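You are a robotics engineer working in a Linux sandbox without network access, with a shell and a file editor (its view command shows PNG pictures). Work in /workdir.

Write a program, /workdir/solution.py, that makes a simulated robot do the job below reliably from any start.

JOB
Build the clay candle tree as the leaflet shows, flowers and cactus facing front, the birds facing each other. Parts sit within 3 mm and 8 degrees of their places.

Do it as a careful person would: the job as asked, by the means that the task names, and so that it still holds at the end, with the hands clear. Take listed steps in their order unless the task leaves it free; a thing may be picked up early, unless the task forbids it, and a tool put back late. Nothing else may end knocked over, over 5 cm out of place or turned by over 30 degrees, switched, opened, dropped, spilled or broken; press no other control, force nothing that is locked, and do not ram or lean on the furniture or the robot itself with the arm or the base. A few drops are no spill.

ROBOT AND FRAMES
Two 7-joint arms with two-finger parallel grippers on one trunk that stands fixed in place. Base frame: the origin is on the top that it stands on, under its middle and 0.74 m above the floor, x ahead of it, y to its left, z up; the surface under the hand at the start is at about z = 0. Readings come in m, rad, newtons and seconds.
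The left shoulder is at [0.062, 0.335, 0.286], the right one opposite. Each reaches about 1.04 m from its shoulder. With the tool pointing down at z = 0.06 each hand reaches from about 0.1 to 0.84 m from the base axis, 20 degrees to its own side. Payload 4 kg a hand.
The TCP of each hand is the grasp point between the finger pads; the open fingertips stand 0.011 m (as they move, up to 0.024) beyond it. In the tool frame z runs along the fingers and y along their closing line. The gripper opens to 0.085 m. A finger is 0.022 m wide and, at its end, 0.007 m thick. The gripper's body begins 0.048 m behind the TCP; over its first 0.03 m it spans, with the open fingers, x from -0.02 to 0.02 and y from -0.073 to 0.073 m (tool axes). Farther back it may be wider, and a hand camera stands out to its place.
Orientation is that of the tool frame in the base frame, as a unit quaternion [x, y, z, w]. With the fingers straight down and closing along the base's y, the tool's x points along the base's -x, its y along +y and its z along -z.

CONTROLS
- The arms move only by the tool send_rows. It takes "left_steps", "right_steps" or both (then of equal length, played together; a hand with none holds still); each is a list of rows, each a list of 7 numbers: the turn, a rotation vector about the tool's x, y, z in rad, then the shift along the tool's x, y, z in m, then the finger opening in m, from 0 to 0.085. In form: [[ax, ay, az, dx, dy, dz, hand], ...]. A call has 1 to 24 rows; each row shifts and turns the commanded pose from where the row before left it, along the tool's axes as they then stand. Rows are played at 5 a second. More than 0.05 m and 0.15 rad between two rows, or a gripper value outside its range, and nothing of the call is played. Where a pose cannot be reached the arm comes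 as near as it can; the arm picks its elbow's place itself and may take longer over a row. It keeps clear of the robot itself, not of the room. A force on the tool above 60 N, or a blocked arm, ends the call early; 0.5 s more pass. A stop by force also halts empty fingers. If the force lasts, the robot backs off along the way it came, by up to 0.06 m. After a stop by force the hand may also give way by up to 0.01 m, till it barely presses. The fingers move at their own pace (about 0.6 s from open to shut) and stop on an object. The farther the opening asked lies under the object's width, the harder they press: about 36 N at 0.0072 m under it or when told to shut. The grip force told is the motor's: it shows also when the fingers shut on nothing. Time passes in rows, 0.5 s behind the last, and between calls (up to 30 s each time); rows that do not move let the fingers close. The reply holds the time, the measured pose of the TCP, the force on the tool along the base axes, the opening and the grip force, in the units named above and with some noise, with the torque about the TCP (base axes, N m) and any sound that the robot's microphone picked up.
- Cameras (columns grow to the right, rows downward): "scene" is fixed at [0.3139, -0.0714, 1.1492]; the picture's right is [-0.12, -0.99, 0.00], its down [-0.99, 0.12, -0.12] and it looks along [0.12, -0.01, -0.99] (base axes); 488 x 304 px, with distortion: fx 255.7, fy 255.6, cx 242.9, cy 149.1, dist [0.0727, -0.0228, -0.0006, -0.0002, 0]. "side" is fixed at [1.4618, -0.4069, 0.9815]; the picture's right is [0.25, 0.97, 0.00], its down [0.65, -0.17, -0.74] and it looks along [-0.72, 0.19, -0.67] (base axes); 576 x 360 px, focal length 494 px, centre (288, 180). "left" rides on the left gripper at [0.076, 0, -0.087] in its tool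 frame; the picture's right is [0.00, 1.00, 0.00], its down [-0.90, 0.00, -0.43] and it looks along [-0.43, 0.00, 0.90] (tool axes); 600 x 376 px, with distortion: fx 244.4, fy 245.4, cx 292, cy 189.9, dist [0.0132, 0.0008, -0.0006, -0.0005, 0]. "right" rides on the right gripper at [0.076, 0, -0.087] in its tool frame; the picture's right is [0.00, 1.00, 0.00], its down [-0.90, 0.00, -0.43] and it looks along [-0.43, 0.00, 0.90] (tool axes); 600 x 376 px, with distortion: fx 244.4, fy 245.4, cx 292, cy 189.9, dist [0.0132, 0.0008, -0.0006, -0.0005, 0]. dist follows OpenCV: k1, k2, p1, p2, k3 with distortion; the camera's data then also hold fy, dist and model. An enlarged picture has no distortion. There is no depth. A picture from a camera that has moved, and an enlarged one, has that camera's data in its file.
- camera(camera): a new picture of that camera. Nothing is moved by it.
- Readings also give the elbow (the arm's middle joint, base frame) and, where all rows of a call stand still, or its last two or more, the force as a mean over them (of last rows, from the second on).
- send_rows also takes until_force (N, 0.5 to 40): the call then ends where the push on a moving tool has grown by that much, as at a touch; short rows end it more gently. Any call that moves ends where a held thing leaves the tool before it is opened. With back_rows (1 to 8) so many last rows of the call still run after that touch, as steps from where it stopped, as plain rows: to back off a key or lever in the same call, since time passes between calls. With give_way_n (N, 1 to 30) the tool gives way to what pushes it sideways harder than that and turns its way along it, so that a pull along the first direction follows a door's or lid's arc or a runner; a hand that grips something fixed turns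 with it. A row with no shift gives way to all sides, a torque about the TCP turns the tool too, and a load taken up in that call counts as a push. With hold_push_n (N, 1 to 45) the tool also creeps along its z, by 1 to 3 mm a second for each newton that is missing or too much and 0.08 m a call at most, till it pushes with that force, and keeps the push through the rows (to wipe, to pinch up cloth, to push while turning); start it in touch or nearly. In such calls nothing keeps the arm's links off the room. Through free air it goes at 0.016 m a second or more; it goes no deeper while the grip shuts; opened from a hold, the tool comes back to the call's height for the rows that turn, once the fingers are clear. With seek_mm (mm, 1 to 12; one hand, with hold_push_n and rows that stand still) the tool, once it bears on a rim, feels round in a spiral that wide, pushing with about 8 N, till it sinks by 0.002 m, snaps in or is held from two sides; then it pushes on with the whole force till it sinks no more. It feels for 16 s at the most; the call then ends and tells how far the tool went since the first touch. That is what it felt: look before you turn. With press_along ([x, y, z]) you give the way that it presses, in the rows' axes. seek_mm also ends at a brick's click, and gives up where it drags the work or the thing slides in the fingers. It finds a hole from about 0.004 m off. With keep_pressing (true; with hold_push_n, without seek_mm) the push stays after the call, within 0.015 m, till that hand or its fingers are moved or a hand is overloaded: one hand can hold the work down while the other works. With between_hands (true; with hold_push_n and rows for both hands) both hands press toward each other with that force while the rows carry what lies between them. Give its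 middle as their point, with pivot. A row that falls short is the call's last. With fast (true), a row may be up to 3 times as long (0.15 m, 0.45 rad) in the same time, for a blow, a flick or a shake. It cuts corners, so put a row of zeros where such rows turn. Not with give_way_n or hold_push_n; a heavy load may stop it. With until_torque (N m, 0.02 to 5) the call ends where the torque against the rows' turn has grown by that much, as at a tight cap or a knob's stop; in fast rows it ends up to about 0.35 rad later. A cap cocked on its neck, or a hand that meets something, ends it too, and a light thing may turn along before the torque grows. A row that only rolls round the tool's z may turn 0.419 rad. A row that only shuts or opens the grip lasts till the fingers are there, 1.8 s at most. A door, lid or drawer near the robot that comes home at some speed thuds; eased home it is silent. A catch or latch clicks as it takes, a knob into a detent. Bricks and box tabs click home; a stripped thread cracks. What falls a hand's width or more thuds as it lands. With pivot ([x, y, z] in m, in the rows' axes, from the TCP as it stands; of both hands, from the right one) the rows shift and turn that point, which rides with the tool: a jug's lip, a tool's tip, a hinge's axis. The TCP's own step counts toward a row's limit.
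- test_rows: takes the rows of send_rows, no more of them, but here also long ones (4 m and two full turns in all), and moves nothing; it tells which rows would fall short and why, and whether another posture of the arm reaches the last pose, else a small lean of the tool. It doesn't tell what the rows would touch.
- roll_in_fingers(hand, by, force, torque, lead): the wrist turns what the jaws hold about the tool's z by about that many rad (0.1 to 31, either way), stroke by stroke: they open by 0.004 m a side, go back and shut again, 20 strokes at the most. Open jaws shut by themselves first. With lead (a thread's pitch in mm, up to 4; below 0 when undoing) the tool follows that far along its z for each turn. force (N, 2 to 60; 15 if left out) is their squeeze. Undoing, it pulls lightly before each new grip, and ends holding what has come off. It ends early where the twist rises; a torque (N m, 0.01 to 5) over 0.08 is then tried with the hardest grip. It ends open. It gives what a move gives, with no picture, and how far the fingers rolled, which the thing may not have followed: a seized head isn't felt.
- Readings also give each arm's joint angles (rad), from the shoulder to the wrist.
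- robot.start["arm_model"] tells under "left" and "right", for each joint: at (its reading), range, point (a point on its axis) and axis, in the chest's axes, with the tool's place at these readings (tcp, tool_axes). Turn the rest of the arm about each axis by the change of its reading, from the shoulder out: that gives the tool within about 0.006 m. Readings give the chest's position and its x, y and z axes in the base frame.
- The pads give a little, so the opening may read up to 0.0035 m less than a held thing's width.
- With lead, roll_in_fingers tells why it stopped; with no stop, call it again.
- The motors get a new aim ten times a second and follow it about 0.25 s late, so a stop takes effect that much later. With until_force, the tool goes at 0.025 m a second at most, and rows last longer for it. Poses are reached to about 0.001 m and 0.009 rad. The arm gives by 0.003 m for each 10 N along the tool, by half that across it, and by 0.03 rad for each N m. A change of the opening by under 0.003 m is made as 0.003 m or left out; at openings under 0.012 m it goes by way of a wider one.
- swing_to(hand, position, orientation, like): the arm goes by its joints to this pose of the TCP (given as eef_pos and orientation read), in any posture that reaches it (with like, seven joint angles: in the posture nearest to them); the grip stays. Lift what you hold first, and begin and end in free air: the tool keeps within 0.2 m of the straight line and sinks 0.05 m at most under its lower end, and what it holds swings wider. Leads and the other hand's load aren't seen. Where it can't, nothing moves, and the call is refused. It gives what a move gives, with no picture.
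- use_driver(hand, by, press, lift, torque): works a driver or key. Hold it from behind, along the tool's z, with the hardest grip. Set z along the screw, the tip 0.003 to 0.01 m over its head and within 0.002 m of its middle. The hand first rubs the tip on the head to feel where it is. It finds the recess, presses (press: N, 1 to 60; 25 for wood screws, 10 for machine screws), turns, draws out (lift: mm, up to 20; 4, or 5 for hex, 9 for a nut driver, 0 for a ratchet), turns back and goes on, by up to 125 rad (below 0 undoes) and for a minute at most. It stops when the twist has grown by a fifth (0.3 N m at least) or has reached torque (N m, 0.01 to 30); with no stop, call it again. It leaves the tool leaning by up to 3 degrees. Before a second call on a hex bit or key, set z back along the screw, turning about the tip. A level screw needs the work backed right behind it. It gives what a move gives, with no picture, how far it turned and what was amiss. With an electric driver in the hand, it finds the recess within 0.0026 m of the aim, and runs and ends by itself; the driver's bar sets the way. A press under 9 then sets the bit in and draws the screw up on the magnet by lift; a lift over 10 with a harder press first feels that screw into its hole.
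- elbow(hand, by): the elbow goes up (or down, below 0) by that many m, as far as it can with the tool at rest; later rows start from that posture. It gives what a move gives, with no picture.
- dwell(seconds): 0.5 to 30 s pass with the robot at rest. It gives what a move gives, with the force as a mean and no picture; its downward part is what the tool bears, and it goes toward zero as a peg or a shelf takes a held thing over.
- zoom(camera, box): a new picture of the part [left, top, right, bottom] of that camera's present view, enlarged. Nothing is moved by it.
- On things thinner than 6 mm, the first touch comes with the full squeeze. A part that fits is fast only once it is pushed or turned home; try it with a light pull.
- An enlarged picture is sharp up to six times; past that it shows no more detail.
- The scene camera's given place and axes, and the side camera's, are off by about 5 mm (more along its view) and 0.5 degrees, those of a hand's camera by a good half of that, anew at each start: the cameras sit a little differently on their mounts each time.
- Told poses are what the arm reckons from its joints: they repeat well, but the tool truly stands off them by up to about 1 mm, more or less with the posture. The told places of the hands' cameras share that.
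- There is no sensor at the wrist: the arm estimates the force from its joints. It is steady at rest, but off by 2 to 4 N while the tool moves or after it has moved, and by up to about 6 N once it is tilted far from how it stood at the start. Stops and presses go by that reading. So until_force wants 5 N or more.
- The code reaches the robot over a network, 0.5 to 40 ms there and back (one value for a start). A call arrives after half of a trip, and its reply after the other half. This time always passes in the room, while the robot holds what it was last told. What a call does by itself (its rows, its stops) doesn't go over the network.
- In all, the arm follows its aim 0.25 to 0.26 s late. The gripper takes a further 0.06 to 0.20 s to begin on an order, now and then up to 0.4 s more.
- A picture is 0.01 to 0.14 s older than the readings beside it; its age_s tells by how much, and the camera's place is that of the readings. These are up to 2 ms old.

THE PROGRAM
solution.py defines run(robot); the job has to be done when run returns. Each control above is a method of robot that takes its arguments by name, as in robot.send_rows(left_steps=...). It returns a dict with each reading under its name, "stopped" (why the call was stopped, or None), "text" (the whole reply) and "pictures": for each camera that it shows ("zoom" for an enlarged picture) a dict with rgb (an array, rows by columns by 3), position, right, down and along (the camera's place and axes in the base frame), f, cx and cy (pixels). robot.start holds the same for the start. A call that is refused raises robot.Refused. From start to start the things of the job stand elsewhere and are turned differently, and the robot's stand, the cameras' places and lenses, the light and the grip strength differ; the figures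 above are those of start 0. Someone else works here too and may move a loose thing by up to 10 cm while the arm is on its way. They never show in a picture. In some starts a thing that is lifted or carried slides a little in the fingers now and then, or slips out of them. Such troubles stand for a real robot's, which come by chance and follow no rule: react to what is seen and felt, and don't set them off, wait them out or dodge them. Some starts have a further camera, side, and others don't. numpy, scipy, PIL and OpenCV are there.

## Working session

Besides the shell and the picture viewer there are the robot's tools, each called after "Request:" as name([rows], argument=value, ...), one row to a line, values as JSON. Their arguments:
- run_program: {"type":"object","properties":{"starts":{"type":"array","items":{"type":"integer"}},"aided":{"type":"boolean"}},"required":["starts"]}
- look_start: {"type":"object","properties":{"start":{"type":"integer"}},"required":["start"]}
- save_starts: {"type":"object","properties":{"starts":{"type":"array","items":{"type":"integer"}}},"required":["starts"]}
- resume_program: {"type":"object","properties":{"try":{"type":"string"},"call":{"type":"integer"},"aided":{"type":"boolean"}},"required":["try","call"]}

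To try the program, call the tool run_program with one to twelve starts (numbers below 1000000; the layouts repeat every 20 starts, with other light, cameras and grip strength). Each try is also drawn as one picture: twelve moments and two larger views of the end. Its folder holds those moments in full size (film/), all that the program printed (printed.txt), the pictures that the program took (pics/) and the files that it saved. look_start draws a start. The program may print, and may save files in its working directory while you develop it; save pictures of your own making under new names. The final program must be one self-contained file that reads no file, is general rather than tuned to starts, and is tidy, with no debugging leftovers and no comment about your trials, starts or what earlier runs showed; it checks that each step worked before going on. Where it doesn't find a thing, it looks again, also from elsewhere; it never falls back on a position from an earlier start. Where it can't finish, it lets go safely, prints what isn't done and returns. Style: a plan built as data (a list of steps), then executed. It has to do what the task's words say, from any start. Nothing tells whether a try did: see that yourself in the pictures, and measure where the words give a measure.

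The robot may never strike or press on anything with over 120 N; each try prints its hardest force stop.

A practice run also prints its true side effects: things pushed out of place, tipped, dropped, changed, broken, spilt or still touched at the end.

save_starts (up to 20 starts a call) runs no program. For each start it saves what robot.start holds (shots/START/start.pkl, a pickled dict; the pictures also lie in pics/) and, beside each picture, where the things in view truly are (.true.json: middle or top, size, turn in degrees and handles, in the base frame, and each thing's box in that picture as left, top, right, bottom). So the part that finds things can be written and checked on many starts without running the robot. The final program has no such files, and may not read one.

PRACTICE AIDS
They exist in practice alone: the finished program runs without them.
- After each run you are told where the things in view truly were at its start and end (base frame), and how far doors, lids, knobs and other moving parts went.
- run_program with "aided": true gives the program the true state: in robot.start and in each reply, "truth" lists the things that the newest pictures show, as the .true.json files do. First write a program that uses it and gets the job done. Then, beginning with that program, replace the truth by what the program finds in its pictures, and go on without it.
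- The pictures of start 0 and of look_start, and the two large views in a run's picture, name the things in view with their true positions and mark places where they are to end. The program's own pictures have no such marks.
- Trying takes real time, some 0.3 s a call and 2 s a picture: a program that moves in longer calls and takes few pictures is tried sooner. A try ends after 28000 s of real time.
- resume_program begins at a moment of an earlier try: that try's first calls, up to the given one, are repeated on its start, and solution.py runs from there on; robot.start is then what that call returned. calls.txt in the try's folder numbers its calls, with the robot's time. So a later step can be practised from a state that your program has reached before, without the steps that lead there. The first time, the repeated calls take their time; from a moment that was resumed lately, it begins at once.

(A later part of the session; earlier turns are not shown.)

```bash
cd /workdir; ls; wc -l src/*.py dev/*.py; cat build.sh
```

```text
build.sh
dev
old
pics
py
runs
shots
solution.py
src
start0
    97 src/00_head.py
    77 src/10_solids.py
   241 src/20_kit.py
   224 src/30_view.py
   182 src/40_measure.py
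   107 src/50_arm.py
   276 src/60_world.py
   277 src/70_paths.py
   182 src/80_body.py
   237 src/85_survey.py
   286 src/90_builder.py
    19 dev/acc.py
    27 dev/acc2.py
    94 dev/bundle.py
    35 dev/common.py
    18 dev/e1.py
    46 dev/e2.py
    61 dev/e3.py
    42 dev/e4.py
    12 dev/e5.py
     8 dev/ed.py
   178 dev/hooks.py
    25 dev/ikfit.py
    70 dev/lib.py
    19 dev/lint.py
    17 dev/montage.py
    77 dev/shapes_fit.py
    77 dev/shapes_t.py
    22 dev/slides.py
    24 dev/sum.py
    10 dev/t1.py
    20 dev/t10.py
    18 dev/t11.py
    17 dev/t12.py
    27 dev/t13.py
    41 dev/t14.py
     7 dev/t14s.py
    61 dev/t15.py
     8 dev/t16.py
    26 dev/t17.py
    11 dev/t18.py
    22 dev/t19.py
    18 dev/t2.py
    12 dev/t20.py
     9 dev/t21.py
     9 dev/t22.py
    30 dev/t3.py
    40 dev/t4.py
    24 dev/t5.py
    13 dev/t6.py
     8 dev/t7.py
    17 dev/t8.py
    14 dev/t9.py
    21 dev/top.py
    17 dev/tr.py
    86 dev/x_base.py
  3643 total
#!/bin/bash
# build.sh [final] [extra python appended]
cd /workdir
cat src/*.py > solution.py
if [ "$1" != final ]; then cat dev/hooks.py >> solution.py; [ -n "$1" ] && printf '\n%s\n' "$1" >> solution.py; fi
python3 -c "exec(open('solution.py').read())" && wc -l solution.py
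```

```bash
cd /workdir; cat src/00_head.py src/10_solids.py src/20_kit.py
```

```text
"""Builds the clay candle tree of the leaflet with two arms, guided by the hand cameras.

The parts are modelled as unions of simple solids. They are found by colour, measured by
fitting their outlines to enlarged pictures, and moved along paths that are checked against
everything known to stand on the table. Lengths are in metres, unless they say mm.
"""
import functools
import itertools
from collections import Counter, namedtuple

import cv2
import numpy as np
from scipy.sparse.csgraph import dijkstra
from scipy.spatial import cKDTree
from scipy.spatial.transform import Rotation

MM = 1e-3
DEG = np.pi / 180
UP = np.array([0.0, 0.0, 1.0])


# ---------------------------------------------------------------- poses (4 x 4 matrices)

def pose(position=(0, 0, 0), turn=(0, 0, 0)):
    """A pose from a position and a rotation vector or matrix."""
    result = np.eye(4)
    turn = np.asarray(turn, float)
    result[:3, :3] = turn if turn.ndim == 2 else cv2.Rodrigues(turn)[0]
    result[:3, 3] = position
    return result


def yawed(angle):
    return pose(turn=(0, 0, angle))


def inverse(frame):
    return pose(-frame[:3, :3].T @ frame[:3, 3], frame[:3, :3].T)


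def apply(frame, points):
    return np.asarray(points) @ frame[:3, :3].T + frame[:3, 3]


def shifted(frame, shift):
    return pose(shift) @ frame


def raised(frame, height):
    return shifted(frame, UP * height)


def turn_vector(matrix):
    return Rotation.from_matrix(matrix[..., :3, :3]).as_rotvec()


def gap_between(one, other):
    """Distance and angle between two poses."""
    change = inverse(one) @ other
    return np.linalg.norm(change[:3, 3]), np.linalg.norm(turn_vector(change))


def blend(one, other, share):
    turn = turn_vector(inverse(one) @ other) * share
    return shifted(one @ pose(turn=turn), (other[:3, 3] - one[:3, 3]) * share)


def yaw_of(frame):
    return np.arctan2(frame[1, 0], frame[0, 0])


def flattened(frame):
    return pose(frame[:3, 3] * (1, 1, 0), UP * yaw_of(frame))


def lean_of(frame):
    return np.arccos(np.clip(frame[2, 2], -1, 1))


def unit(vectors):
    return vectors / (np.linalg.norm(vectors, axis=-1, keepdims=True) + 1e-12)


def frame_about(axis):
    """A rotation matrix whose third column is the given direction."""
    axis = unit(np.asarray(axis, float))
    side = unit(np.cross([0, 1, 0] if abs(axis[1]) < 0.9 else [1, 0, 0], axis))
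    return np.stack([side, np.cross(axis, side), axis], 1)


def wrap(angle, period=2 * np.pi):
    return (angle + period / 2) % period - period / 2


def grid(*axes):
    return np.stack(np.meshgrid(*axes, indexing="ij"), -1).reshape(-1, len(axes))


# ---------------------------------------------------------------- solids (given in mm)

BLUE, GREEN, YELLOW, ORANGE, RED, PINK, WHITE, BLACK, SHADE, LIGHT, UNKNOWN = range(11)
Solid = namedtuple("Solid", "form colour centre axes taper")
CUBE = grid([-1, 1], [-1, 1], [-1, 1])


def ball(colour, centre, radii, slope=0):
    """An ellipsoid whose x axis rises by slope degrees."""
    axes = pose(turn=(0, -slope * DEG, 0))[:3, :3] * radii
    return [Solid("ball", colour, np.array(centre) * MM, axes * MM, 0)]


def box(colour, centre, halves, slope=0):
    return [ball(colour, centre, halves, slope)[0]._replace(form="box")]


def cone(colour, start, end, radius, end_radius):
    half = np.subtract(end, start) / 2
    mean = (radius + end_radius) / 2
    axes = frame_about(half) * (mean, mean, np.linalg.norm(half))
    return [Solid("cone", colour, (start + half) * MM, axes * MM, end_radius / mean - 1)]


def lathe(colour, profile, at=(0, 0, 0)):
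    """A turned shape from (height, radius) pairs."""
    return [solid for (z0, r0), (z1, r1) in zip(profile, profile[1:]) if z1 > z0
            for solid in cone(colour, at + UP * z0, at + UP * z1, r0, r1)]


def turned(solids, frame):
    return [s._replace(centre=apply(frame, s.centre), axes=frame[:3, :3] @ s.axes) for s in solids]


def both_ways(solids):
    """The solids together with their copy turned half round."""
    return solids + turned(solids, yawed(np.pi))


def first_hit(solid, origin, x, y, z):
    """Where rays (x, y, z) from origin, all in the solid's unit frame, enter it; else inf."""
    ox, oy, oz = origin
    if solid.form == "box":
        planes = [((-1 - o) / d, (1 - o) / d) for o, d in zip(origin, (x, y, z))]
        near = np.max([np.minimum(*pair) for pair in planes], 0)
        return np.where(near < np.min([np.maximum(*pair) for pair in planes], 0), near, np.inf)
    if solid.form == "ball":
        a, b = x * x + y * y + z * z, ox * x + oy * y + oz * z
        entry = (-b - np.sqrt(b * b - a * (origin @ origin - 1))) / a
        return np.where(entry > 0, entry, np.inf)
    radius, growth = 1 + solid.taper * oz, solid.taper * z
    a, b = x * x + y * y - growth * growth, ox * x + oy * y - radius * growth
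    wall = (-b - np.sqrt(b * b - a * (ox * ox + oy * oy - radius * radius))) / a
    wall = np.where(np.abs(oz + wall * z) <= 1, wall, np.inf)
    cap = (np.sign(oz) - oz) / z
    on_cap = np.hypot(ox + cap * x, oy + cap * y) <= 1 + solid.taper * np.sign(oz)
    return np.minimum(wall, np.where(on_cap, cap, np.inf))


def surface_points(solids, spacing):
    """Points all over the solids' surfaces, about spacing apart."""
    clouds = []
    for solid in solids:
        reach = np.linalg.norm(solid.axes, axis=0) * (1 + abs(solid.taper))
        points = grid(*[np.linspace(-1, 1, int(3 * r / spacing) + 2) for r in reach])
        points = points[np.abs(points).max(1) > 0.999]
        if solid.form == "ball":
            points = unit(points)
        elif solid.form == "cone":
            flat = points[:, :2]
            size = np.abs(flat).max(1) * (1 + solid.taper * points[:, 2])
            points[:, :2] = unit(flat) * size[:, None]
        clouds.append(points @ solid.axes.T + solid.centre)
    cloud = np.concatenate(clouds)
    return cloud[np.unique(np.round(cloud / spacing), axis=0, return_index=True)[1]]



# ---------------------------------------------------------------- the kit (mm)

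PIN_HEIGHT, HUB_HEIGHT, TALL_BEAD_HEIGHT, SHORT_BEAD_HEIGHT = 13, 26, 42, 22
DISC_TOP, TRUNK_TOP, STACK_TOP, ROD_TOP = 23, 76, 192, 205
CUP_TOP, CUP_FLOOR = 36, 22
FRONT_PIN, SIDE_PIN = (0, -61, DISC_TOP), (43.1, -43.1, DISC_TOP)
INNER_SEAT, MIDDLE_SEAT, OUTER_SEAT, BIRD_SEAT = (56, 0, 21), (102, 0, 27), (152, 0, 44), (74, 0, 36)


def left(place):
    return (-place[0], *place[1:])


def pin(at):
    return lathe(BLACK, [(0, 2.5), (9.6, 2.5), (PIN_HEIGHT, 1.2)], at)


def collar(colour):
    return lathe(colour, [(0, 9), (0.6, 9.85), (13, 9.85), (17.2, 9.2)])


def hub(colour, height):
    body = lathe(colour, [(0, 15), (3.2, 18.8), (height - 3.2, 18.8), (height, 15)])
    return body + box(SHADE, (0, 0, height / 2), (4.35, 4.35, height / 2 + 0.02))


def hole_corners(height):
    return [corner for half in (3.2, 3.7, 4.1) for corner in grid([-half, half], [-half, half], [height])]


def foot():
    return (lathe(BLUE, [(0, 78.5), (3, 82.7), (12.6, 84.1), (DISC_TOP, 79.6)])
            + lathe(WHITE, [(DISC_TOP, 34), (36.5, 23), (60, 18), (TRUNK_TOP, 21)])
            + box(BLACK, (0, 0, 131), (4, 4, 56.5)) + box(BLACK, (0, 0, 189.5), (3.1, 3.1, 2.3))
            + pin((0, 0, STACK_TOP)) + pin(FRONT_PIN) + pin(SIDE_PIN) + pin(left(SIDE_PIN)))


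def bough(*seats):
    branch, joint = [], (12, 0, 10)
    for x, _, top in seats:
        knee = (x, 0, top - 13)
        branch += cone(WHITE, joint, knee, 8.5, 8.5) + ball(WHITE, knee, 8.5)
        branch += lathe(GREEN, [(-5, 10.8), (-0.5, 10.9), (0, 10.4)], (x, 0, top)) + pin((x, 0, top))
        joint = knee
    return hub(WHITE, HUB_HEIGHT) + both_ways(branch)


def flower(colour):
    petal, head = ball(colour, (11.6, 0, 0), (6.2, 3.9, 4.6)), ball(WHITE, (0, 0, 0), (6.8, 6.1, 6.8))
    for angle in np.arange(22.5, 360, 45):
        head += turned(petal, pose(turn=(0, angle * DEG, 0)))
    return collar(GREEN) + turned(head, pose(UP * 32 * MM))


def cactus():
    branch = ball(GREEN, (11, 0, 48), (10.3, 3.8, 7.3), 60) + ball(PINK, (16.7, 0, 58.3), 3.2)
    return collar(ORANGE) + ball(GREEN, (0, 0, 30), (11.7, 4.8, 15.8)) + both_ways(branch)


def pineapple():
    return (collar(GREEN) + ball(ORANGE, (0, 0, 29.2), (12.4, 12.4, 14.1))
            + lathe(GREEN, [(40, 3.1), (50, 7.8), (53.7, 2.5)]))


def bird():
    wings = [ball(WHITE, (-2, y, 26), (10.4, 2.3, 5.4), -9.5)[0] for y in (-8.6, 8.6)]
    return (collar(ORANGE) + ball(BLUE, (0, 0, 25), (17.6, 9.3, 9.5), 12) + wings
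            + ball(BLUE, (13, 0, 37.9), 7.2) + cone(YELLOW, (20, 0, 38), (26.3, 0, 38), 2.5, 0.2)
            + ball(PINK, (-20, 0, 32), (11.7, 7, 2.8), -41))


def cup():
    return (lathe(YELLOW, [(0, 9), (0.6, 9.85), (14, 9.85), (20, 20.9), (23, 21)])
            + lathe(YELLOW, [(21, 13.5), (CUP_TOP, 14.4)])
            + lathe(SHADE, [(CUP_TOP - 1, 10.2), (CUP_TOP + 0.02, 10.7)]))


def candle():
    return (lathe(RED, [(0, 7.2), (3, 8.75), (56, 8.85), (59.8, 4.2)])
            + lathe(WHITE, [(59.8, 0.6), (65, 0.6)]))


# The pads close on `width` and reach down to `low`, along one of `directions` (degrees).
Grip = namedtuple("Grip", "low width directions")
ALL_ROUND, ACROSS = range(0, 360, 15), (90, 270)
NEARLY_ACROSS = (75, 90, 105, 255, 270, 285)
ROUGHLY_ACROSS = NEARLY_ACROSS + (60, 120, 240, 300)


def tipped(points, heading, lean):
    """The pose of a part that lies on the table, fallen by `lean` toward `heading` (degrees)."""
    turn = pose(turn=(0, lean * DEG, 0)) @ yawed(-heading * DEG)
    return raised(turn, -apply(turn, points)[:, 2].min())


class Kind:
    """A sort of part, which looks the same in `symmetry` turns (0: in all).

    It is spotted by patches of `colour` at `marks`; where its outline is round, dark `keys` show
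    its turn. It can fall over in the ways of `falls`, and is then taken at its `waist` (height, width).
    """

    def __init__(self, name, solids, symmetry, colour, marks, grip=None, waist=None, falls=(), keys=()):
        self.name, self.solids, self.symmetry, self.colour = name, solids, symmetry, colour
        self.marks, self.keys, self.grip, self.waist = np.array(marks) * MM, np.array(keys) * MM, grip, waist
        self.points = surface_points(solids, 2.5 * MM)
        self.height, self.has_front = self.points[:, 2].max(), symmetry in (1, 2)
        self.falls = [tipped(self.points, *fall) for fall in falls]

    def nearest_alike(self, frame, wanted):
        """Of the poses that cannot be told from `frame`, the one nearest to `wanted`."""
        turn = yaw_of(inverse(frame) @ wanted)
        return frame @ yawed(turn - (wrap(turn, 2 * np.pi / self.symmetry) if self.symmetry else 0))


def bough_kind(name, seats, falls):
    return Kind(name, bough(*seats), 2, GREEN, [*map(left, seats), *seats],
                Grip(5, 38, ROUGHLY_ACROSS), (33, 37), falls)


def bead_kind(name, colour, height, low):
    return Kind(name, hub(colour, height), 4, colour, [(0, 0, height / 2)],
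                Grip(low, 38, ALL_ROUND), (height / 2, 38), [(90, 90)], hole_corners(height))


def flower_kind(name, colour):
    return Kind(name, flower(colour), 2, colour, [(0, 0, 34)],
                Grip(2.5, 20, NEARLY_ACROSS), (3, 20), [(90, 101)])


FOOT = Kind("foot", foot(), 1, BLUE, [(0, 0, 18)],
            keys=[at + UP * z for at in (FRONT_PIN, SIDE_PIN, left(SIDE_PIN)) for z in (2, 6, 10)])
LONG_BOUGH = bough_kind("long bough", [INNER_SEAT, MIDDLE_SEAT, OUTER_SEAT], [(90, 90), (90, 102)])
SHORT_BOUGH = bough_kind("short bough", [BIRD_SEAT], [(90, 90), (90, 106), (90, 122)])
TALL_BEAD = bead_kind("tall bead", PINK, TALL_BEAD_HEIGHT, 18)
SHORT_BEAD = bead_kind("short bead", GREEN, SHORT_BEAD_HEIGHT, 3)
YELLOW_FLOWER = flower_kind("yellow flower", YELLOW)
PINK_FLOWER = flower_kind("pink flower", PINK)
CACTUS = Kind("cactus", cactus(), 2, GREEN, [(0, 0, 40)],
              Grip(2.5, 20, NEARLY_ACROSS), (8, 20), [(90, 98)])
PINEAPPLE = Kind("pineapple", pineapple(), 0, ORANGE, [(0, 0, 29)],
                 Grip(16, 25, ALL_ROUND), (28, 25), [(90, 85)])
BIRD = Kind("bird", bird(), 1, BLUE, [(5, 0, 29)],
            Grip(2.5, 20, ACROSS), (2, 20), [(86, 88), (274, 88)])
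CUP = Kind("cup", cup(), 0, YELLOW, [(0, 0, 24)],
           Grip(25, 28, ALL_ROUND), (21.5, 42), [(90, 60), (90, 117), (90, 180)])
CANDLE = Kind("candle", candle(), 0, RED, [(0, 0, 30)], Grip(28, 18, ALL_ROUND), (32, 18), [(90, 90)])
BOUGHS = (LONG_BOUGH, SHORT_BOUGH)


# ---------------------------------------------------------------- the plan

# A part of `kind` goes on the earlier part `base`, at `place` (mm) and `turn` (degrees) in that
# part's frame, sliding down by `depth` (mm). The foot's front is its -y.
Step = namedtuple("Step", "name kind base place turn depth")


def on_pin(name, kind, base, place, turn=0):
    return Step(name, kind, base, place, turn, PIN_HEIGHT)


def on_rod(name, kind, height):
    return Step(name, kind, "foot", (0, 0, height), 0, ROD_TOP - height)


def in_cup(name, base):
    return Step(name, CANDLE, base, (0, 0, CUP_FLOOR), 0, CUP_TOP - CUP_FLOOR)


PLAN = [
    on_pin("cactus", CACTUS, "foot", FRONT_PIN),
    on_pin("left pineapple", PINEAPPLE, "foot", left(SIDE_PIN)),
    on_pin("right pineapple", PINEAPPLE, "foot", SIDE_PIN),
    on_rod("long bough", LONG_BOUGH, TRUNK_TOP),
    on_pin("left yellow flower", YELLOW_FLOWER, "long bough", left(INNER_SEAT)),
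    on_pin("right yellow flower", YELLOW_FLOWER, "long bough", INNER_SEAT),
    on_pin("left pink flower", PINK_FLOWER, "long bough", left(MIDDLE_SEAT)),
    on_pin("right pink flower", PINK_FLOWER, "long bough", MIDDLE_SEAT),
    on_rod("tall bead", TALL_BEAD, TRUNK_TOP + HUB_HEIGHT),
    on_rod("short bough", SHORT_BOUGH, TRUNK_TOP + HUB_HEIGHT + TALL_BEAD_HEIGHT),
    on_rod("short bead", SHORT_BEAD, STACK_TOP - SHORT_BEAD_HEIGHT),
    on_pin("left bird", BIRD, "short bough", left(BIRD_SEAT)),
    on_pin("right bird", BIRD, "short bough", BIRD_SEAT, 180),
    on_rod("top cup", CUP, STACK_TOP),
    on_pin("left cup", CUP, "long bough", left(OUTER_SEAT)),
    on_pin("right cup", CUP, "long bough", OUTER_SEAT),
    in_cup("top candle", "top cup"),
    in_cup("left candle", "left cup"),
    in_cup("right candle", "right cup"),
]
KIT = Counter([FOOT] + [step.kind for step in PLAN])


# ---------------------------------------------------------------- the robot and the fixtures (mm)

def fingertip(opening):
    """How far the fingertips stand beyond the TCP; they swing on links 57.5 mm long."""
    return np.sqrt(57.5 ** 2 - (opening / 2 - 5.7) ** 2) - 33


def pad_corners(opening):
    return grid([-11, 11], [-opening / 2, opening / 2], [fingertip(opening)]) * MM


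def pads(opening, colour):
    return both_ways(box(colour, (0, opening / 2 + 3.75, fingertip(opening) - 18.75), (11, 3.75, 18.75)))


def hand_solids(opening):
    """The gripper and its camera in the tool frame, beginning with the two pads."""
    inside, tip = opening / 2, fingertip(opening)
    finger = (box(UNKNOWN, (0, inside + 10, tip - 26), (8, 4, 19.5))
              + box(UNKNOWN, (0, inside + 10, tip - 46), (19, 8, 8))
              + box(UNKNOWN, (0, inside + 19, tip - 51), (14, 13, 7)))
    for x in (-13, 0, 13):
        knuckle = (x * 0.5, 59 + opening / 17, -69 - opening / 4.3)
        finger += (cone(UNKNOWN, (x, inside + 7, tip - 46), (x, 13, -78), 6, 6)
                   + cone(UNKNOWN, (x * 0.5, inside + 26, tip - 51), knuckle, 7, 7)
                   + ball(UNKNOWN, knuckle, 7) + cone(UNKNOWN, knuckle, (0, 30, -85), 7, 7))
    return (pads(opening, UNKNOWN) + both_ways(finger) + box(UNKNOWN, (0, 0, -76), (18, 41, 28))
            + lathe(UNKNOWN, [(-250, 42), (-140, 40), (-98, 38)])
            + box(UNKNOWN, (-42, 0, -103), (14, 20, 21)) + box(UNKNOWN, (81, 0, -99), (19, 16, 18))
            + box(UNKNOWN, (55, 0, -114), (22, 14, 10)) + box(UNKNOWN, (50, 0, -155), (26, 46, 16)))


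@functools.cache
def hand_points(opening, spacing):
    return surface_points(hand_solids(opening), spacing * MM)


OPENING_PLAY, LEAST_WIDTH, LOOSE_HEIGHT = 13, 8 * MM, 68 * MM
MAST = (lathe(UNKNOWN, [(0, 53), (35, 53), (45, 46), (90, 36)]) + box(UNKNOWN, (-23, 0, 96), (96, 27, 9))
        + lathe(UNKNOWN, [(85, 36), (120, 30)], (-85, 0, 0))
        + cone(UNKNOWN, (-2, 0, 100), (-165, 0, 720), 22, 25) + ball(UNKNOWN, (-140, 0, 810), 110))
TABLE_SIZE = np.array([1295, 725]) * MM
LEAFLET_SIZE, LEAFLET_SLOPE = np.array([420, 297]), 55 * DEG
LEAFLET_FACE = pose(turn=(LEAFLET_SLOPE, 0, 0))
LEAFLET = (turned(box(UNKNOWN, (0, 148, -3), (218, 158, 10)), LEAFLET_FACE)
           + box(UNKNOWN, (0, 180, 90), (200, 45, 90)))
```

```bash
cd /workdir; cat src/30_view.py src/40_measure.py
```

```text
# ---------------------------------------------------------------- pictures

class View:
    """A pinhole picture; frame holds the camera's right, down and along axes and its place.

    `grey` is how the table top comes out in it, and `robot` the robot's solids at the time.
    """

    def __init__(self, frame, focal, centre, size, rgb=None, grey=None, robot=()):
        self.frame, self.focal, self.centre = frame, focal, np.array(centre, float)
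        self.size, self.rgb, self.grey, self.robot = np.array(size), rgb, grey, list(robot)

    @property
    def eye(self):
        return self.frame[:3, 3]

    @classmethod
    def of(cls, picture, grey=None, robot=()):
        rgb, focal = np.ascontiguousarray(picture["rgb"]), picture["f"]
        centre = picture["cx"], picture["cy"]
        if picture.get("dist") is not None:
            lens = np.array([[focal, 0, centre[0]], [0, picture.get("fy", focal), centre[1]], UP])
            ideal = np.array([[focal, 0, centre[0]], [0, focal, centre[1]], UP])
            rgb = cv2.undistort(rgb, lens, np.array(picture["dist"], float), None, ideal)
        return cls(told_frame(picture), focal, centre, rgb.shape[1::-1], rgb.astype(np.float32), grey, robot)

    def local(self, points):
        return (points - self.eye) @ self.frame[:3, :3]

    def project(self, points):
        local = self.local(points)
        return local[..., :2] / np.maximum(local[..., 2:], 1e-3) * self.focal + self.centre

    def rays(self, pixels):
        """Directions through pixels, scaled to unit depth."""
        flat = (pixels - self.centre) / self.focal
        return flat @ self.frame[:3, :2].T + self.frame[:3, 2]

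    def on_level(self, pixels, height):
        rays = self.rays(pixels)
        return self.eye + rays * (height - self.eye[2]) / np.minimum(rays[..., 2:], -1e-3)

    def shows(self, pixels, margin=0):
        return ((pixels > margin) & (pixels < self.size - margin)).all(-1)

    def sample(self, pixels, image=None):
        """Colours, or the values of another image, at a two-dimensional array of pixels."""
        return cv2.remap(self.rgb if image is None else image, (pixels - 0.5).astype(np.float32), None,
                         cv2.INTER_LINEAR, borderMode=cv2.BORDER_REPLICATE)

    def look_up(self, image, points):
        """The values of an image of this view's size where it shows the points."""
        x, y = np.moveaxis(np.clip(self.project(points), 0, self.size - 1).astype(int), -1, 0)
        return image[y, x]

    def blank(self):
        """The picture's border, and what is left empty once its distortion is taken out."""
        empty = np.pad(~self.rgb.any(2), 1, constant_values=True).astype(np.uint8)
        return cv2.dilate(empty, np.ones((5, 5)))[1:-1, 1:-1] > 0

    def moved(self, mount):
        return View(self.frame @ mount, self.focal, self.centre, self.size, self.rgb, self.grey, self.robot)

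    def window(self, points, pixels, whole=False):
        """A slightly rolled virtual view of about so many pixels around the points.

        It is cut to the picture unless `whole` is asked for, and None if they are out of sight.
        """
        seen = self.project(points)
        low, high = np.maximum(seen.min(0) - 3, 0), np.minimum(seen.max(0) + 3, self.size)
        if (high - low < 4).any() or (whole and self.local(points)[:, 2].min() < 0.02):
            return None
        if whole:
            low, high = seen.min(0) - 3, seen.max(0) + 3
        roll = yawed(0.2)
        corners = (grid(*zip(low, high)) - self.centre) @ roll[:2, :2]
        scale = min(1.5, np.sqrt(pixels / np.prod(np.ptp(corners, axis=0))))
        size = np.ceil(np.ptp(corners, axis=0) * scale).astype(int)
        return View(self.frame @ roll, self.focal * scale, -corners.min(0) * scale, size)


def told_frame(picture):
    axes = np.stack([picture["right"], picture["down"], picture["along"]], 1)
    return pose(picture["position"], Rotation.from_matrix(axes).as_matrix())


def pixel_grid(view):
    return np.dstack(np.meshgrid(*map(np.arange, view.size))) + 0.5


def corners_of(solids):
    _, _, centres, axes, tapers = map(np.array, zip(*solids))
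    cubes = CUBE * (1 + np.abs(tapers)[:, None, None] * (1, 1, 0))
    return (centres[:, None] + cubes @ axes.transpose(0, 2, 1)).reshape(-1, 3)


def render(view, solids):
    """The depth and the number of the nearest solid (or -1) at each pixel."""
    width, height = view.size
    depth, which = np.full((height, width), np.inf), np.full((height, width), -1)
    xs, ys = ((np.arange(n) + 0.5 - c) / view.focal for n, c in zip(view.size, view.centre))
    corners = corners_of(solids).reshape(-1, 8, 3)
    pixels, ahead = view.project(corners), view.local(corners)[..., 2].max(1) > 0
    lows = np.clip(pixels.min(1), 0, view.size).astype(int)
    highs = np.clip(pixels.max(1) + 1, 0, view.size).astype(int)
    for number in np.flatnonzero((highs > lows).all(1) & ahead):
        solid, (x0, y0), (x1, y1) = solids[number], lows[number], highs[number]
        shrink = np.linalg.inv(solid.axes)
        rays = [a * xs[x0:x1] + (b * ys[y0:y1, None] + c)
                for a, b, c in shrink @ view.frame[:3, :3]]
        with np.errstate(invalid="ignore", divide="ignore"):
            hit = first_hit(solid, shrink @ (view.eye - solid.centre), *rays)
        patch = np.s_[y0:y1, x0:x1]
        nearer = (hit > 0) & (hit < depth[patch])
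        depth[patch][nearer], which[patch][nearer] = hit[nearer], number
    return depth, which


def covered(view, solids, above=-np.inf):
    """The pixels that the solids cover or nearly cover, where they are higher than `above`."""
    small = View(view.frame, view.focal / 2, view.centre / 2, view.size // 2)
    depth, which = render(small, solids)
    heights = small.eye[2] + small.rays(pixel_grid(small))[..., 2] * np.minimum(depth, 9)
    size = 2 * int(0.012 * small.focal + 1) + 1
    mask = cv2.dilate(((which >= 0) & (heights > above)).astype(np.uint8), np.ones((size, size)))
    return cv2.resize(mask, tuple(view.size), interpolation=cv2.INTER_NEAREST) > 0


Outline = namedtuple("Outline", "points normals inner outer solid length")


def outline(view, solids, others=(), pixels=50000):
    """The visible colour edges of the solids, with the colours on their two sides."""
    window = view.window(corners_of(solids), pixels)
    if window is None:
        return None
    every = list(solids) + list(others) + view.robot
    depth, which = render(window, every)
    colours = np.array([solid.colour for solid in every] + [UNKNOWN])[which]
    own = (which >= 0) & (which < len(solids))
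    regions = np.where(own, colours, np.where(colours == UNKNOWN, UNKNOWN, colours + 16))
    padded = np.pad(regions, 1, mode="edge"), np.pad(depth, 1, mode="edge")
    found = []
    for dx, dy in ((1, 0), (-1, 0), (0, 1), (0, -1)):
        region, beyond = (np.roll(a, (-dy, -dx), (0, 1))[1:-1, 1:-1] for a in padded)
        mirrored = (region == UNKNOWN) & (beyond < depth + 0.04)  # the pads reflect what they hold
        rows, columns = np.nonzero(own & (region % 16 != colours) & (depth < beyond) & ~mirrored)
        found.append(np.stack([columns + 0.5 + dx / 2, rows + 0.5 + dy / 2, columns, rows,
                               region[rows, columns] % 16], 1))
    found = np.concatenate(found)
    columns, rows, outer = found[:, 2:].astype(int).T
    inner, normals = colours[rows, columns], np.zeros((len(found), 2))
    for colour in np.unique(inner):
        soft = cv2.GaussianBlur((regions == colour).astype(np.float32), (0, 0), 1.3)
        mine = inner == colour
        normals[mine] = -np.stack([g[rows[mine], columns[mine]] for g in np.gradient(soft)[::-1]], 1)
    points = window.eye + window.rays(found[:, :2]) * depth[rows, columns, None]
    keep = (np.linalg.norm(normals, axis=1) > 0.12) & view.shows(view.project(points), 4)
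    keep &= ~((inner == WHITE) & (outer == UNKNOWN))
    if keep.sum() < 8:
        return None
    length = keep.sum() * view.focal / window.focal
    keep = np.flatnonzero(keep)[::keep.sum() // 700 + 1]
    normals = unit(normals[keep]) @ window.frame[:3, :2].T @ view.frame[:3, :2]
    return Outline(points[keep], normals, inner[keep], outer[keep], which[rows, columns][keep], length)


HUES = {BLUE: (222, 22), GREEN: (138, 36), YELLOW: (46, 13), ORANGE: (17, 11), RED: (0, 10),
        PINK: (328, 18)}


def ramp(values, low, high):
    return np.clip((values - low) / (high - low), 0, 1)


def colour_shares(rgb, grey, shadows=False):
    """How much each pixel looks like each colour; grey is how the table top comes out.

    With `shadows`, the hues count in dark places too, and what is all but black may be any colour.
    """
    hue, strength, value = np.moveaxis(cv2.cvtColor((rgb / grey).astype(np.float32),
                                                    cv2.COLOR_RGB2HSV), -1, 0)
    vivid = ramp(strength, 0.22, 0.42) * ramp(value * strength, 0.05, 0.12)
    shares = np.zeros(hue.shape + (UNKNOWN + 1,), np.float32)
    tinted = ramp(strength, 0.15, 0.35) * ramp(value * strength, 0.02, 0.05) if shadows else vivid
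    for colour, (middle, width) in HUES.items():
        shares[..., colour] = tinted * ramp(np.abs(wrap(hue - middle, 360)), width + 5, width - 3)
    if shadows:
        shares[..., :WHITE] = np.maximum(shares[..., :WHITE], 0.7 * ramp(value, 0.25, 0.12)[..., None])
    shares[..., BLACK] = (1 - vivid) * ramp(value, 0.7, 0.4)
    shares[..., WHITE] = (1 - vivid) * ramp(value, 0.4, 0.7)
    shares[..., SHADE] = np.clip(1 - value / 1.5, 0, 1)
    shares[..., LIGHT] = (1 - vivid) * ramp(value, 0.95, 1.2)
    return shares


def find_edges(view, edges, pixels, reach, band):
    """How far along its normal each expected edge lies in the picture, and how plain it is.

    An edge is a sharp change with the right colours in bands on its two sides (all in pixels).
    """
    steps = np.arange(-2 * (reach + band) - 2, 2 * (reach + band) + 3) / 2
    rgb = view.sample(pixels[:, None] + steps[:, None] * edges.normals[:, None])
    rows = np.arange(len(pixels))
    beside_black = (edges.inner == BLACK) | (edges.outer == BLACK)
    shares = np.where(beside_black[:, None, None], colour_shares(rgb, view.grey),
                      colour_shares(rgb, view.grey, shadows=True))
    inside = shares[rows, :, edges.inner] - shares[rows, :, edges.outer]
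    brightness = np.log(rgb.sum(2) + 30)
    inside = np.where((edges.inner == SHADE)[:, None], -2 * brightness, inside)
    inside = np.where((edges.outer == SHADE)[:, None], 2 * brightness, inside)
    fall = np.float32([[1] * 2 * band + [0] + [-1] * 2 * band]) / (2 * band)
    contrast = np.clip(cv2.filter2D(inside.astype(np.float32), -1, fall), 0, 1)
    tone = np.sqrt(rgb / view.grey)
    sharpness = np.linalg.norm(np.roll(tone, 2, 1) - np.roll(tone, -2, 1), axis=2)
    nearness = (np.abs(steps) <= reach) * (1 - 0.35 * (steps / reach) ** 2)
    best = (contrast * sharpness / (sharpness + 0.3) * nearness).argmax(1)
    change = np.linalg.norm(np.roll(rgb, 1, 1) - np.roll(rgb, -1, 1), axis=2)
    around = np.clip(best[:, None] + np.arange(-4, 5), 1, len(steps) - 2)
    change = change[rows[:, None], around]
    peak = np.maximum(change - 0.6 * change.max(1, keepdims=True), 0) + 1e-6
    plain = ramp(contrast[rows, best], 0.1, 0.45) * ramp(sharpness[rows, best], 0.04, 0.14)
    return (peak * steps[around]).sum(1) / peak.sum(1), plain


# ---------------------------------------------------------------- measuring

def freedom(frame, shifts, turns):
    """Rows of (shift, turn) in the base frame: likely errors (mm, degrees) along frame's axes."""
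    rows = np.diag(np.r_[np.multiply(shifts, MM), np.multiply(turns, DEG)])
    return (rows @ np.kron(np.eye(2), frame[:3, :3].T))[rows.any(1)]


def nudged(frame, twist):
    return pose(frame[:3, 3] + twist[:3], pose(turn=twist[3:])[:3, :3] @ frame[:3, :3])


FIXED = np.zeros((0, 6))
SLIDE_COST = 0.015
Fit = namedtuple("Fit", "pose agreement mount mount_free")


def refine(views, solids, guess, free, others=(), reaches=(4, 2, 1), mount_free=FIXED):
    """Moves a part from `guess` till its outline lies on the edges in the views.

    `free` says how the part may be off, and `mount_free` how the camera may be. Edges are
    sought within each of `reaches` (mm) in turn. The result tells what share of the outline
    agrees with the pictures, and how the camera may still be off.
    """
    count = len(free)
    state = np.zeros(count + len(mount_free) + 1)

    def standing():
        mount = nudged(np.eye(4), state[count:-1] @ mount_free)
        return nudged(guess, state[:count] @ free), mount

    for reach in reaches:
        frame, mount = standing()
        drawn = [(view, outline(view.moved(mount), turned(solids, frame), others)) for view in views]
        drawn = [(view, edges, apply(inverse(frame), edges.points)) for view, edges in drawn if edges]
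        for _ in range(3):
            frame, mount = standing()
            normal, pull, agreeing = np.eye(len(state)), -state, np.full(2, (0, 1e-9))
            for view, edges, points in drawn:
                view, points = view.moved(mount), apply(frame, points)
                local = view.local(points)
                scale = view.focal / np.median(local[:, 2]) * MM
                span = max(2, int(reach * scale))
                offset, plain = find_edges(view, edges, view.project(points), span, int(2.5 + 0.4 * scale))
                slope = np.c_[edges.normals, -(edges.normals * local[:, :2]).sum(1) / local[:, 2]]
                slope *= view.focal / local[:, 2:]
                in_base = slope @ view.frame[:3, :3].T
                by_part = np.c_[in_base, np.cross(points - frame[:3, 3], in_base)] @ free.T
                by_mount = -np.c_[slope, np.cross(local, slope)] @ mount_free.T
                noise = np.hypot(0.5, 0.15 * scale)
                rows = np.c_[by_part, by_mount, np.full(len(points), noise)]
                offset = offset - state[-1] * noise
                weight = plain / (1 + (offset / (span / 3 + 0.3)) ** 2)
                weight *= min(edges.length / 15, 50) / len(points) / noise ** 2
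                normal += (rows * weight[:, None]).T @ rows
                pull += rows.T @ (weight * offset)
                close = (plain > 0.3) & (np.abs(offset) < np.hypot(1, 0.5 * scale))
                agreeing += np.multiply(edges.length, (close.mean(), 1))
            state += np.linalg.solve(normal, pull)
    frame, mount = standing()
    doubt = np.linalg.cholesky(np.linalg.inv(normal)[count:-1, count:-1])
    return Fit(frame, agreeing[0] / agreeing[1], mount, doubt.T @ mount_free)


Match = namedtuple("Match", "score visible pose")


def likeness(view, shares, kind, frame, reach):
    """How well a part covers its colours in the picture, once slid by up to `reach` to suit.

    The UNKNOWN share marks the pixels that tell nothing.
    """
    solids = turned(kind.solids, frame)
    window = view.window(corners_of(solids), 900 + len(kind.points) // 2, whole=True)
    if window is None:
        return Match(0, 0, frame)
    colours = np.array([solid.colour for solid in solids] + [UNKNOWN])[render(window, solids)[1]]
    vivid, body = colours < WHITE, colours != UNKNOWN
    around = (cv2.dilate(body.astype(np.uint8), np.ones((7, 7))) > 0) & ~body
    if not vivid.any():
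        return Match(0, 0, frame)
    slides = grid(*[np.linspace(-reach, reach, 9)] * 2, [0])
    middle = apply(frame, kind.marks.mean(0))
    moves = view.project(middle + slides) - view.project(middle)

    def shares_at(mask, channel):
        pixels = view.project(window.eye + window.rays(np.argwhere(mask)[:, ::-1] + 0.5))
        x, y = np.clip(pixels + moves[:, None], 0, view.size - 1).astype(int).transpose(2, 0, 1)
        return shares[y, x, channel].sum(1)

    expected = vivid.sum() - shares_at(vivid, UNKNOWN)
    agreeing = shares_at(vivid, colours[vivid])
    spilt = sum(shares_at(around, colour) for colour in np.unique(colours[vivid]))
    scores = agreeing / (np.maximum(expected, 0.6 * vivid.sum()) + spilt)
    white = colours == WHITE
    if white.sum() > vivid.sum():
        intruding = shares_at(white, kind.colour) / vivid.sum()
        light = shares_at(white, LIGHT) / (white.sum() - shares_at(white, UNKNOWN) + 1)
        scores = scores * ramp(light, 0, 0.4) + 0.1 - 0.5 * intruding
    best = (scores - 0.2 * np.linalg.norm(slides, axis=1)).argmax()
    return Match(scores[best], expected[len(slides) // 2] / vivid.sum(), shifted(frame, slides[best]))


def patches(view, shares, colour):
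    """The middle pixels of the patches of a colour that are large enough to be part of a part."""
    _, _, sizes, middles = cv2.connectedComponentsWithStats((shares[..., colour] > 0.4).astype(np.uint8))
    middles = middles[1:] + 0.5
    depth = view.local(view.on_level(middles, 0.02))[:, 2]
    return middles[sizes[1:, cv2.CC_STAT_AREA] * (depth / view.focal) ** 2 > (6 * MM) ** 2]


def guesses(view, middles, kind, rest):
    """Poses of a part resting like `rest` that would put its marks on these patches."""
    marks = apply(rest, kind.marks)
    spots = np.array([view.on_level(middles, mark[2]) for mark in marks])

    def frame_for(turn, mark, spot):
        return shifted(yawed(turn) @ rest, spot - apply(yawed(turn), mark))

    if len(marks) == 1:
        count = 16 if kind is BIRD or 0.1 < lean_of(rest) < 3 else 8 if kind.symmetry == 2 else 1
        return [frame_for(turn * np.pi / 8, marks[0], spot) for spot in spots[0] for turn in range(count)]
    frames = []
    for one, other in itertools.combinations(range(len(marks)), 2):
        span = (marks[other] - marks[one]) @ (1, 1j, 0)
        spans = (spots[other] - spots[one][:, None]) @ (1, 1j, 0)
        for first, second in np.argwhere(np.abs(np.abs(spans) - abs(span)) < 0.01) if abs(span) > 0.14 else []:
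            frames.append(frame_for(np.angle(spans[first, second] / span), (marks[one] + marks[other]) / 2,
                                    (spots[one, first] + spots[other, second]) / 2))
    misses = [np.linalg.norm(spots - apply(frame, marks)[:, None], axis=2).min(1) for frame in frames]
    return [frames[number] for number in np.argsort([np.minimum(miss, 0.015).sum() for miss in misses])[:12]]


def keyed_turn(views, kind, frame):
    """Turns a part whose outline is round till its dark keys lie on dark spots of the views."""
    frames = [frame @ yawed(turn) for turn in np.arange(-np.pi, np.pi, 2 * DEG) / kind.symmetry]
    keys = np.array([apply(candidate, kind.keys) for candidate in frames])
    return frames[sum(view.sample(view.project(keys)).sum((1, 2)) for view in views).argmin()]


def grain_of(view, blur):
    """The direction of the edges in a picture, as doubled angles; of length 1 where they are plain."""
    tone = cv2.GaussianBlur(np.sqrt(view.rgb / view.grey).astype(np.float32), (0, 0), blur)
    down, right = np.gradient(tone * blur, axis=(0, 1))
    xx, yy, xy = ((a * b).sum(2) for a, b in ((right, right), (down, down), (right, down)))
    return np.dstack([xx - yy, 2 * xy]) / (xx + yy + 0.015 ** 2)[..., None]


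def slide_between(before, now, solids, centre, free):
    """How a part has moved before a hand's camera: the twist about `centre` that carries its
    edges in one view onto those in the other, and how alike they then are.

    The solids stand as in `before`, and `free` says how they may move.
    """
    now = View(before.frame, now.focal, now.centre, now.size, now.rgb, now.grey)
    depth, which = render(before, solids + before.robot)
    own = (which >= 0) & (which < len(solids))
    scale = before.focal / np.median(depth[own]) * MM
    rim = np.ones((int(scale) + 3,) * 2)
    depth = cv2.erode(np.where(own, depth, 9), rim)
    usable = (depth < 9) & ~before.blank() & (cv2.dilate(np.uint8(which >= len(solids)), rim) == 0)
    chance, best = np.random.default_rng(0), np.zeros((1, len(free)))
    middle, spread = best[0], 1.5 * np.eye(len(free))
    for blur in (0.8, 0.5, 0.3, 0.15):
        old, new = (grain_of(view, max(blur * scale, 1)) for view in (before, now))
        rows, columns = np.nonzero(usable & (np.linalg.norm(old, axis=2) > 0.6))
        rows, columns = (numbers[::len(rows) // 700 + 1] for numbers in (rows, columns))
        if len(rows) < 20:
            return np.zeros(6), 0
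        points = before.eye + before.rays(np.c_[columns, rows] + 0.5) * depth[rows, columns, None]
        for _ in range(4):
            states = np.r_[best[:3], 0 * best[:1], chance.multivariate_normal(middle, spread, 300)]
            twists = (states @ free)[:, None]
            moved = points + twists[..., :3] + np.cross(twists[..., 3:], points - centre)
            likeness = ((now.sample(now.project(moved), new) * old[rows, columns]).sum((1, 2))
                        / (old[rows, columns] ** 2).sum())
            order = np.argsort(SLIDE_COST * np.abs(states).sum(1) - likeness)[:25]
            best = states[order]
            middle, spread = best[:8].mean(0), 1.3 * np.cov(best.T) + 1e-3 * np.eye(len(free))
    return best[0] @ free, likeness[order[0]]
```

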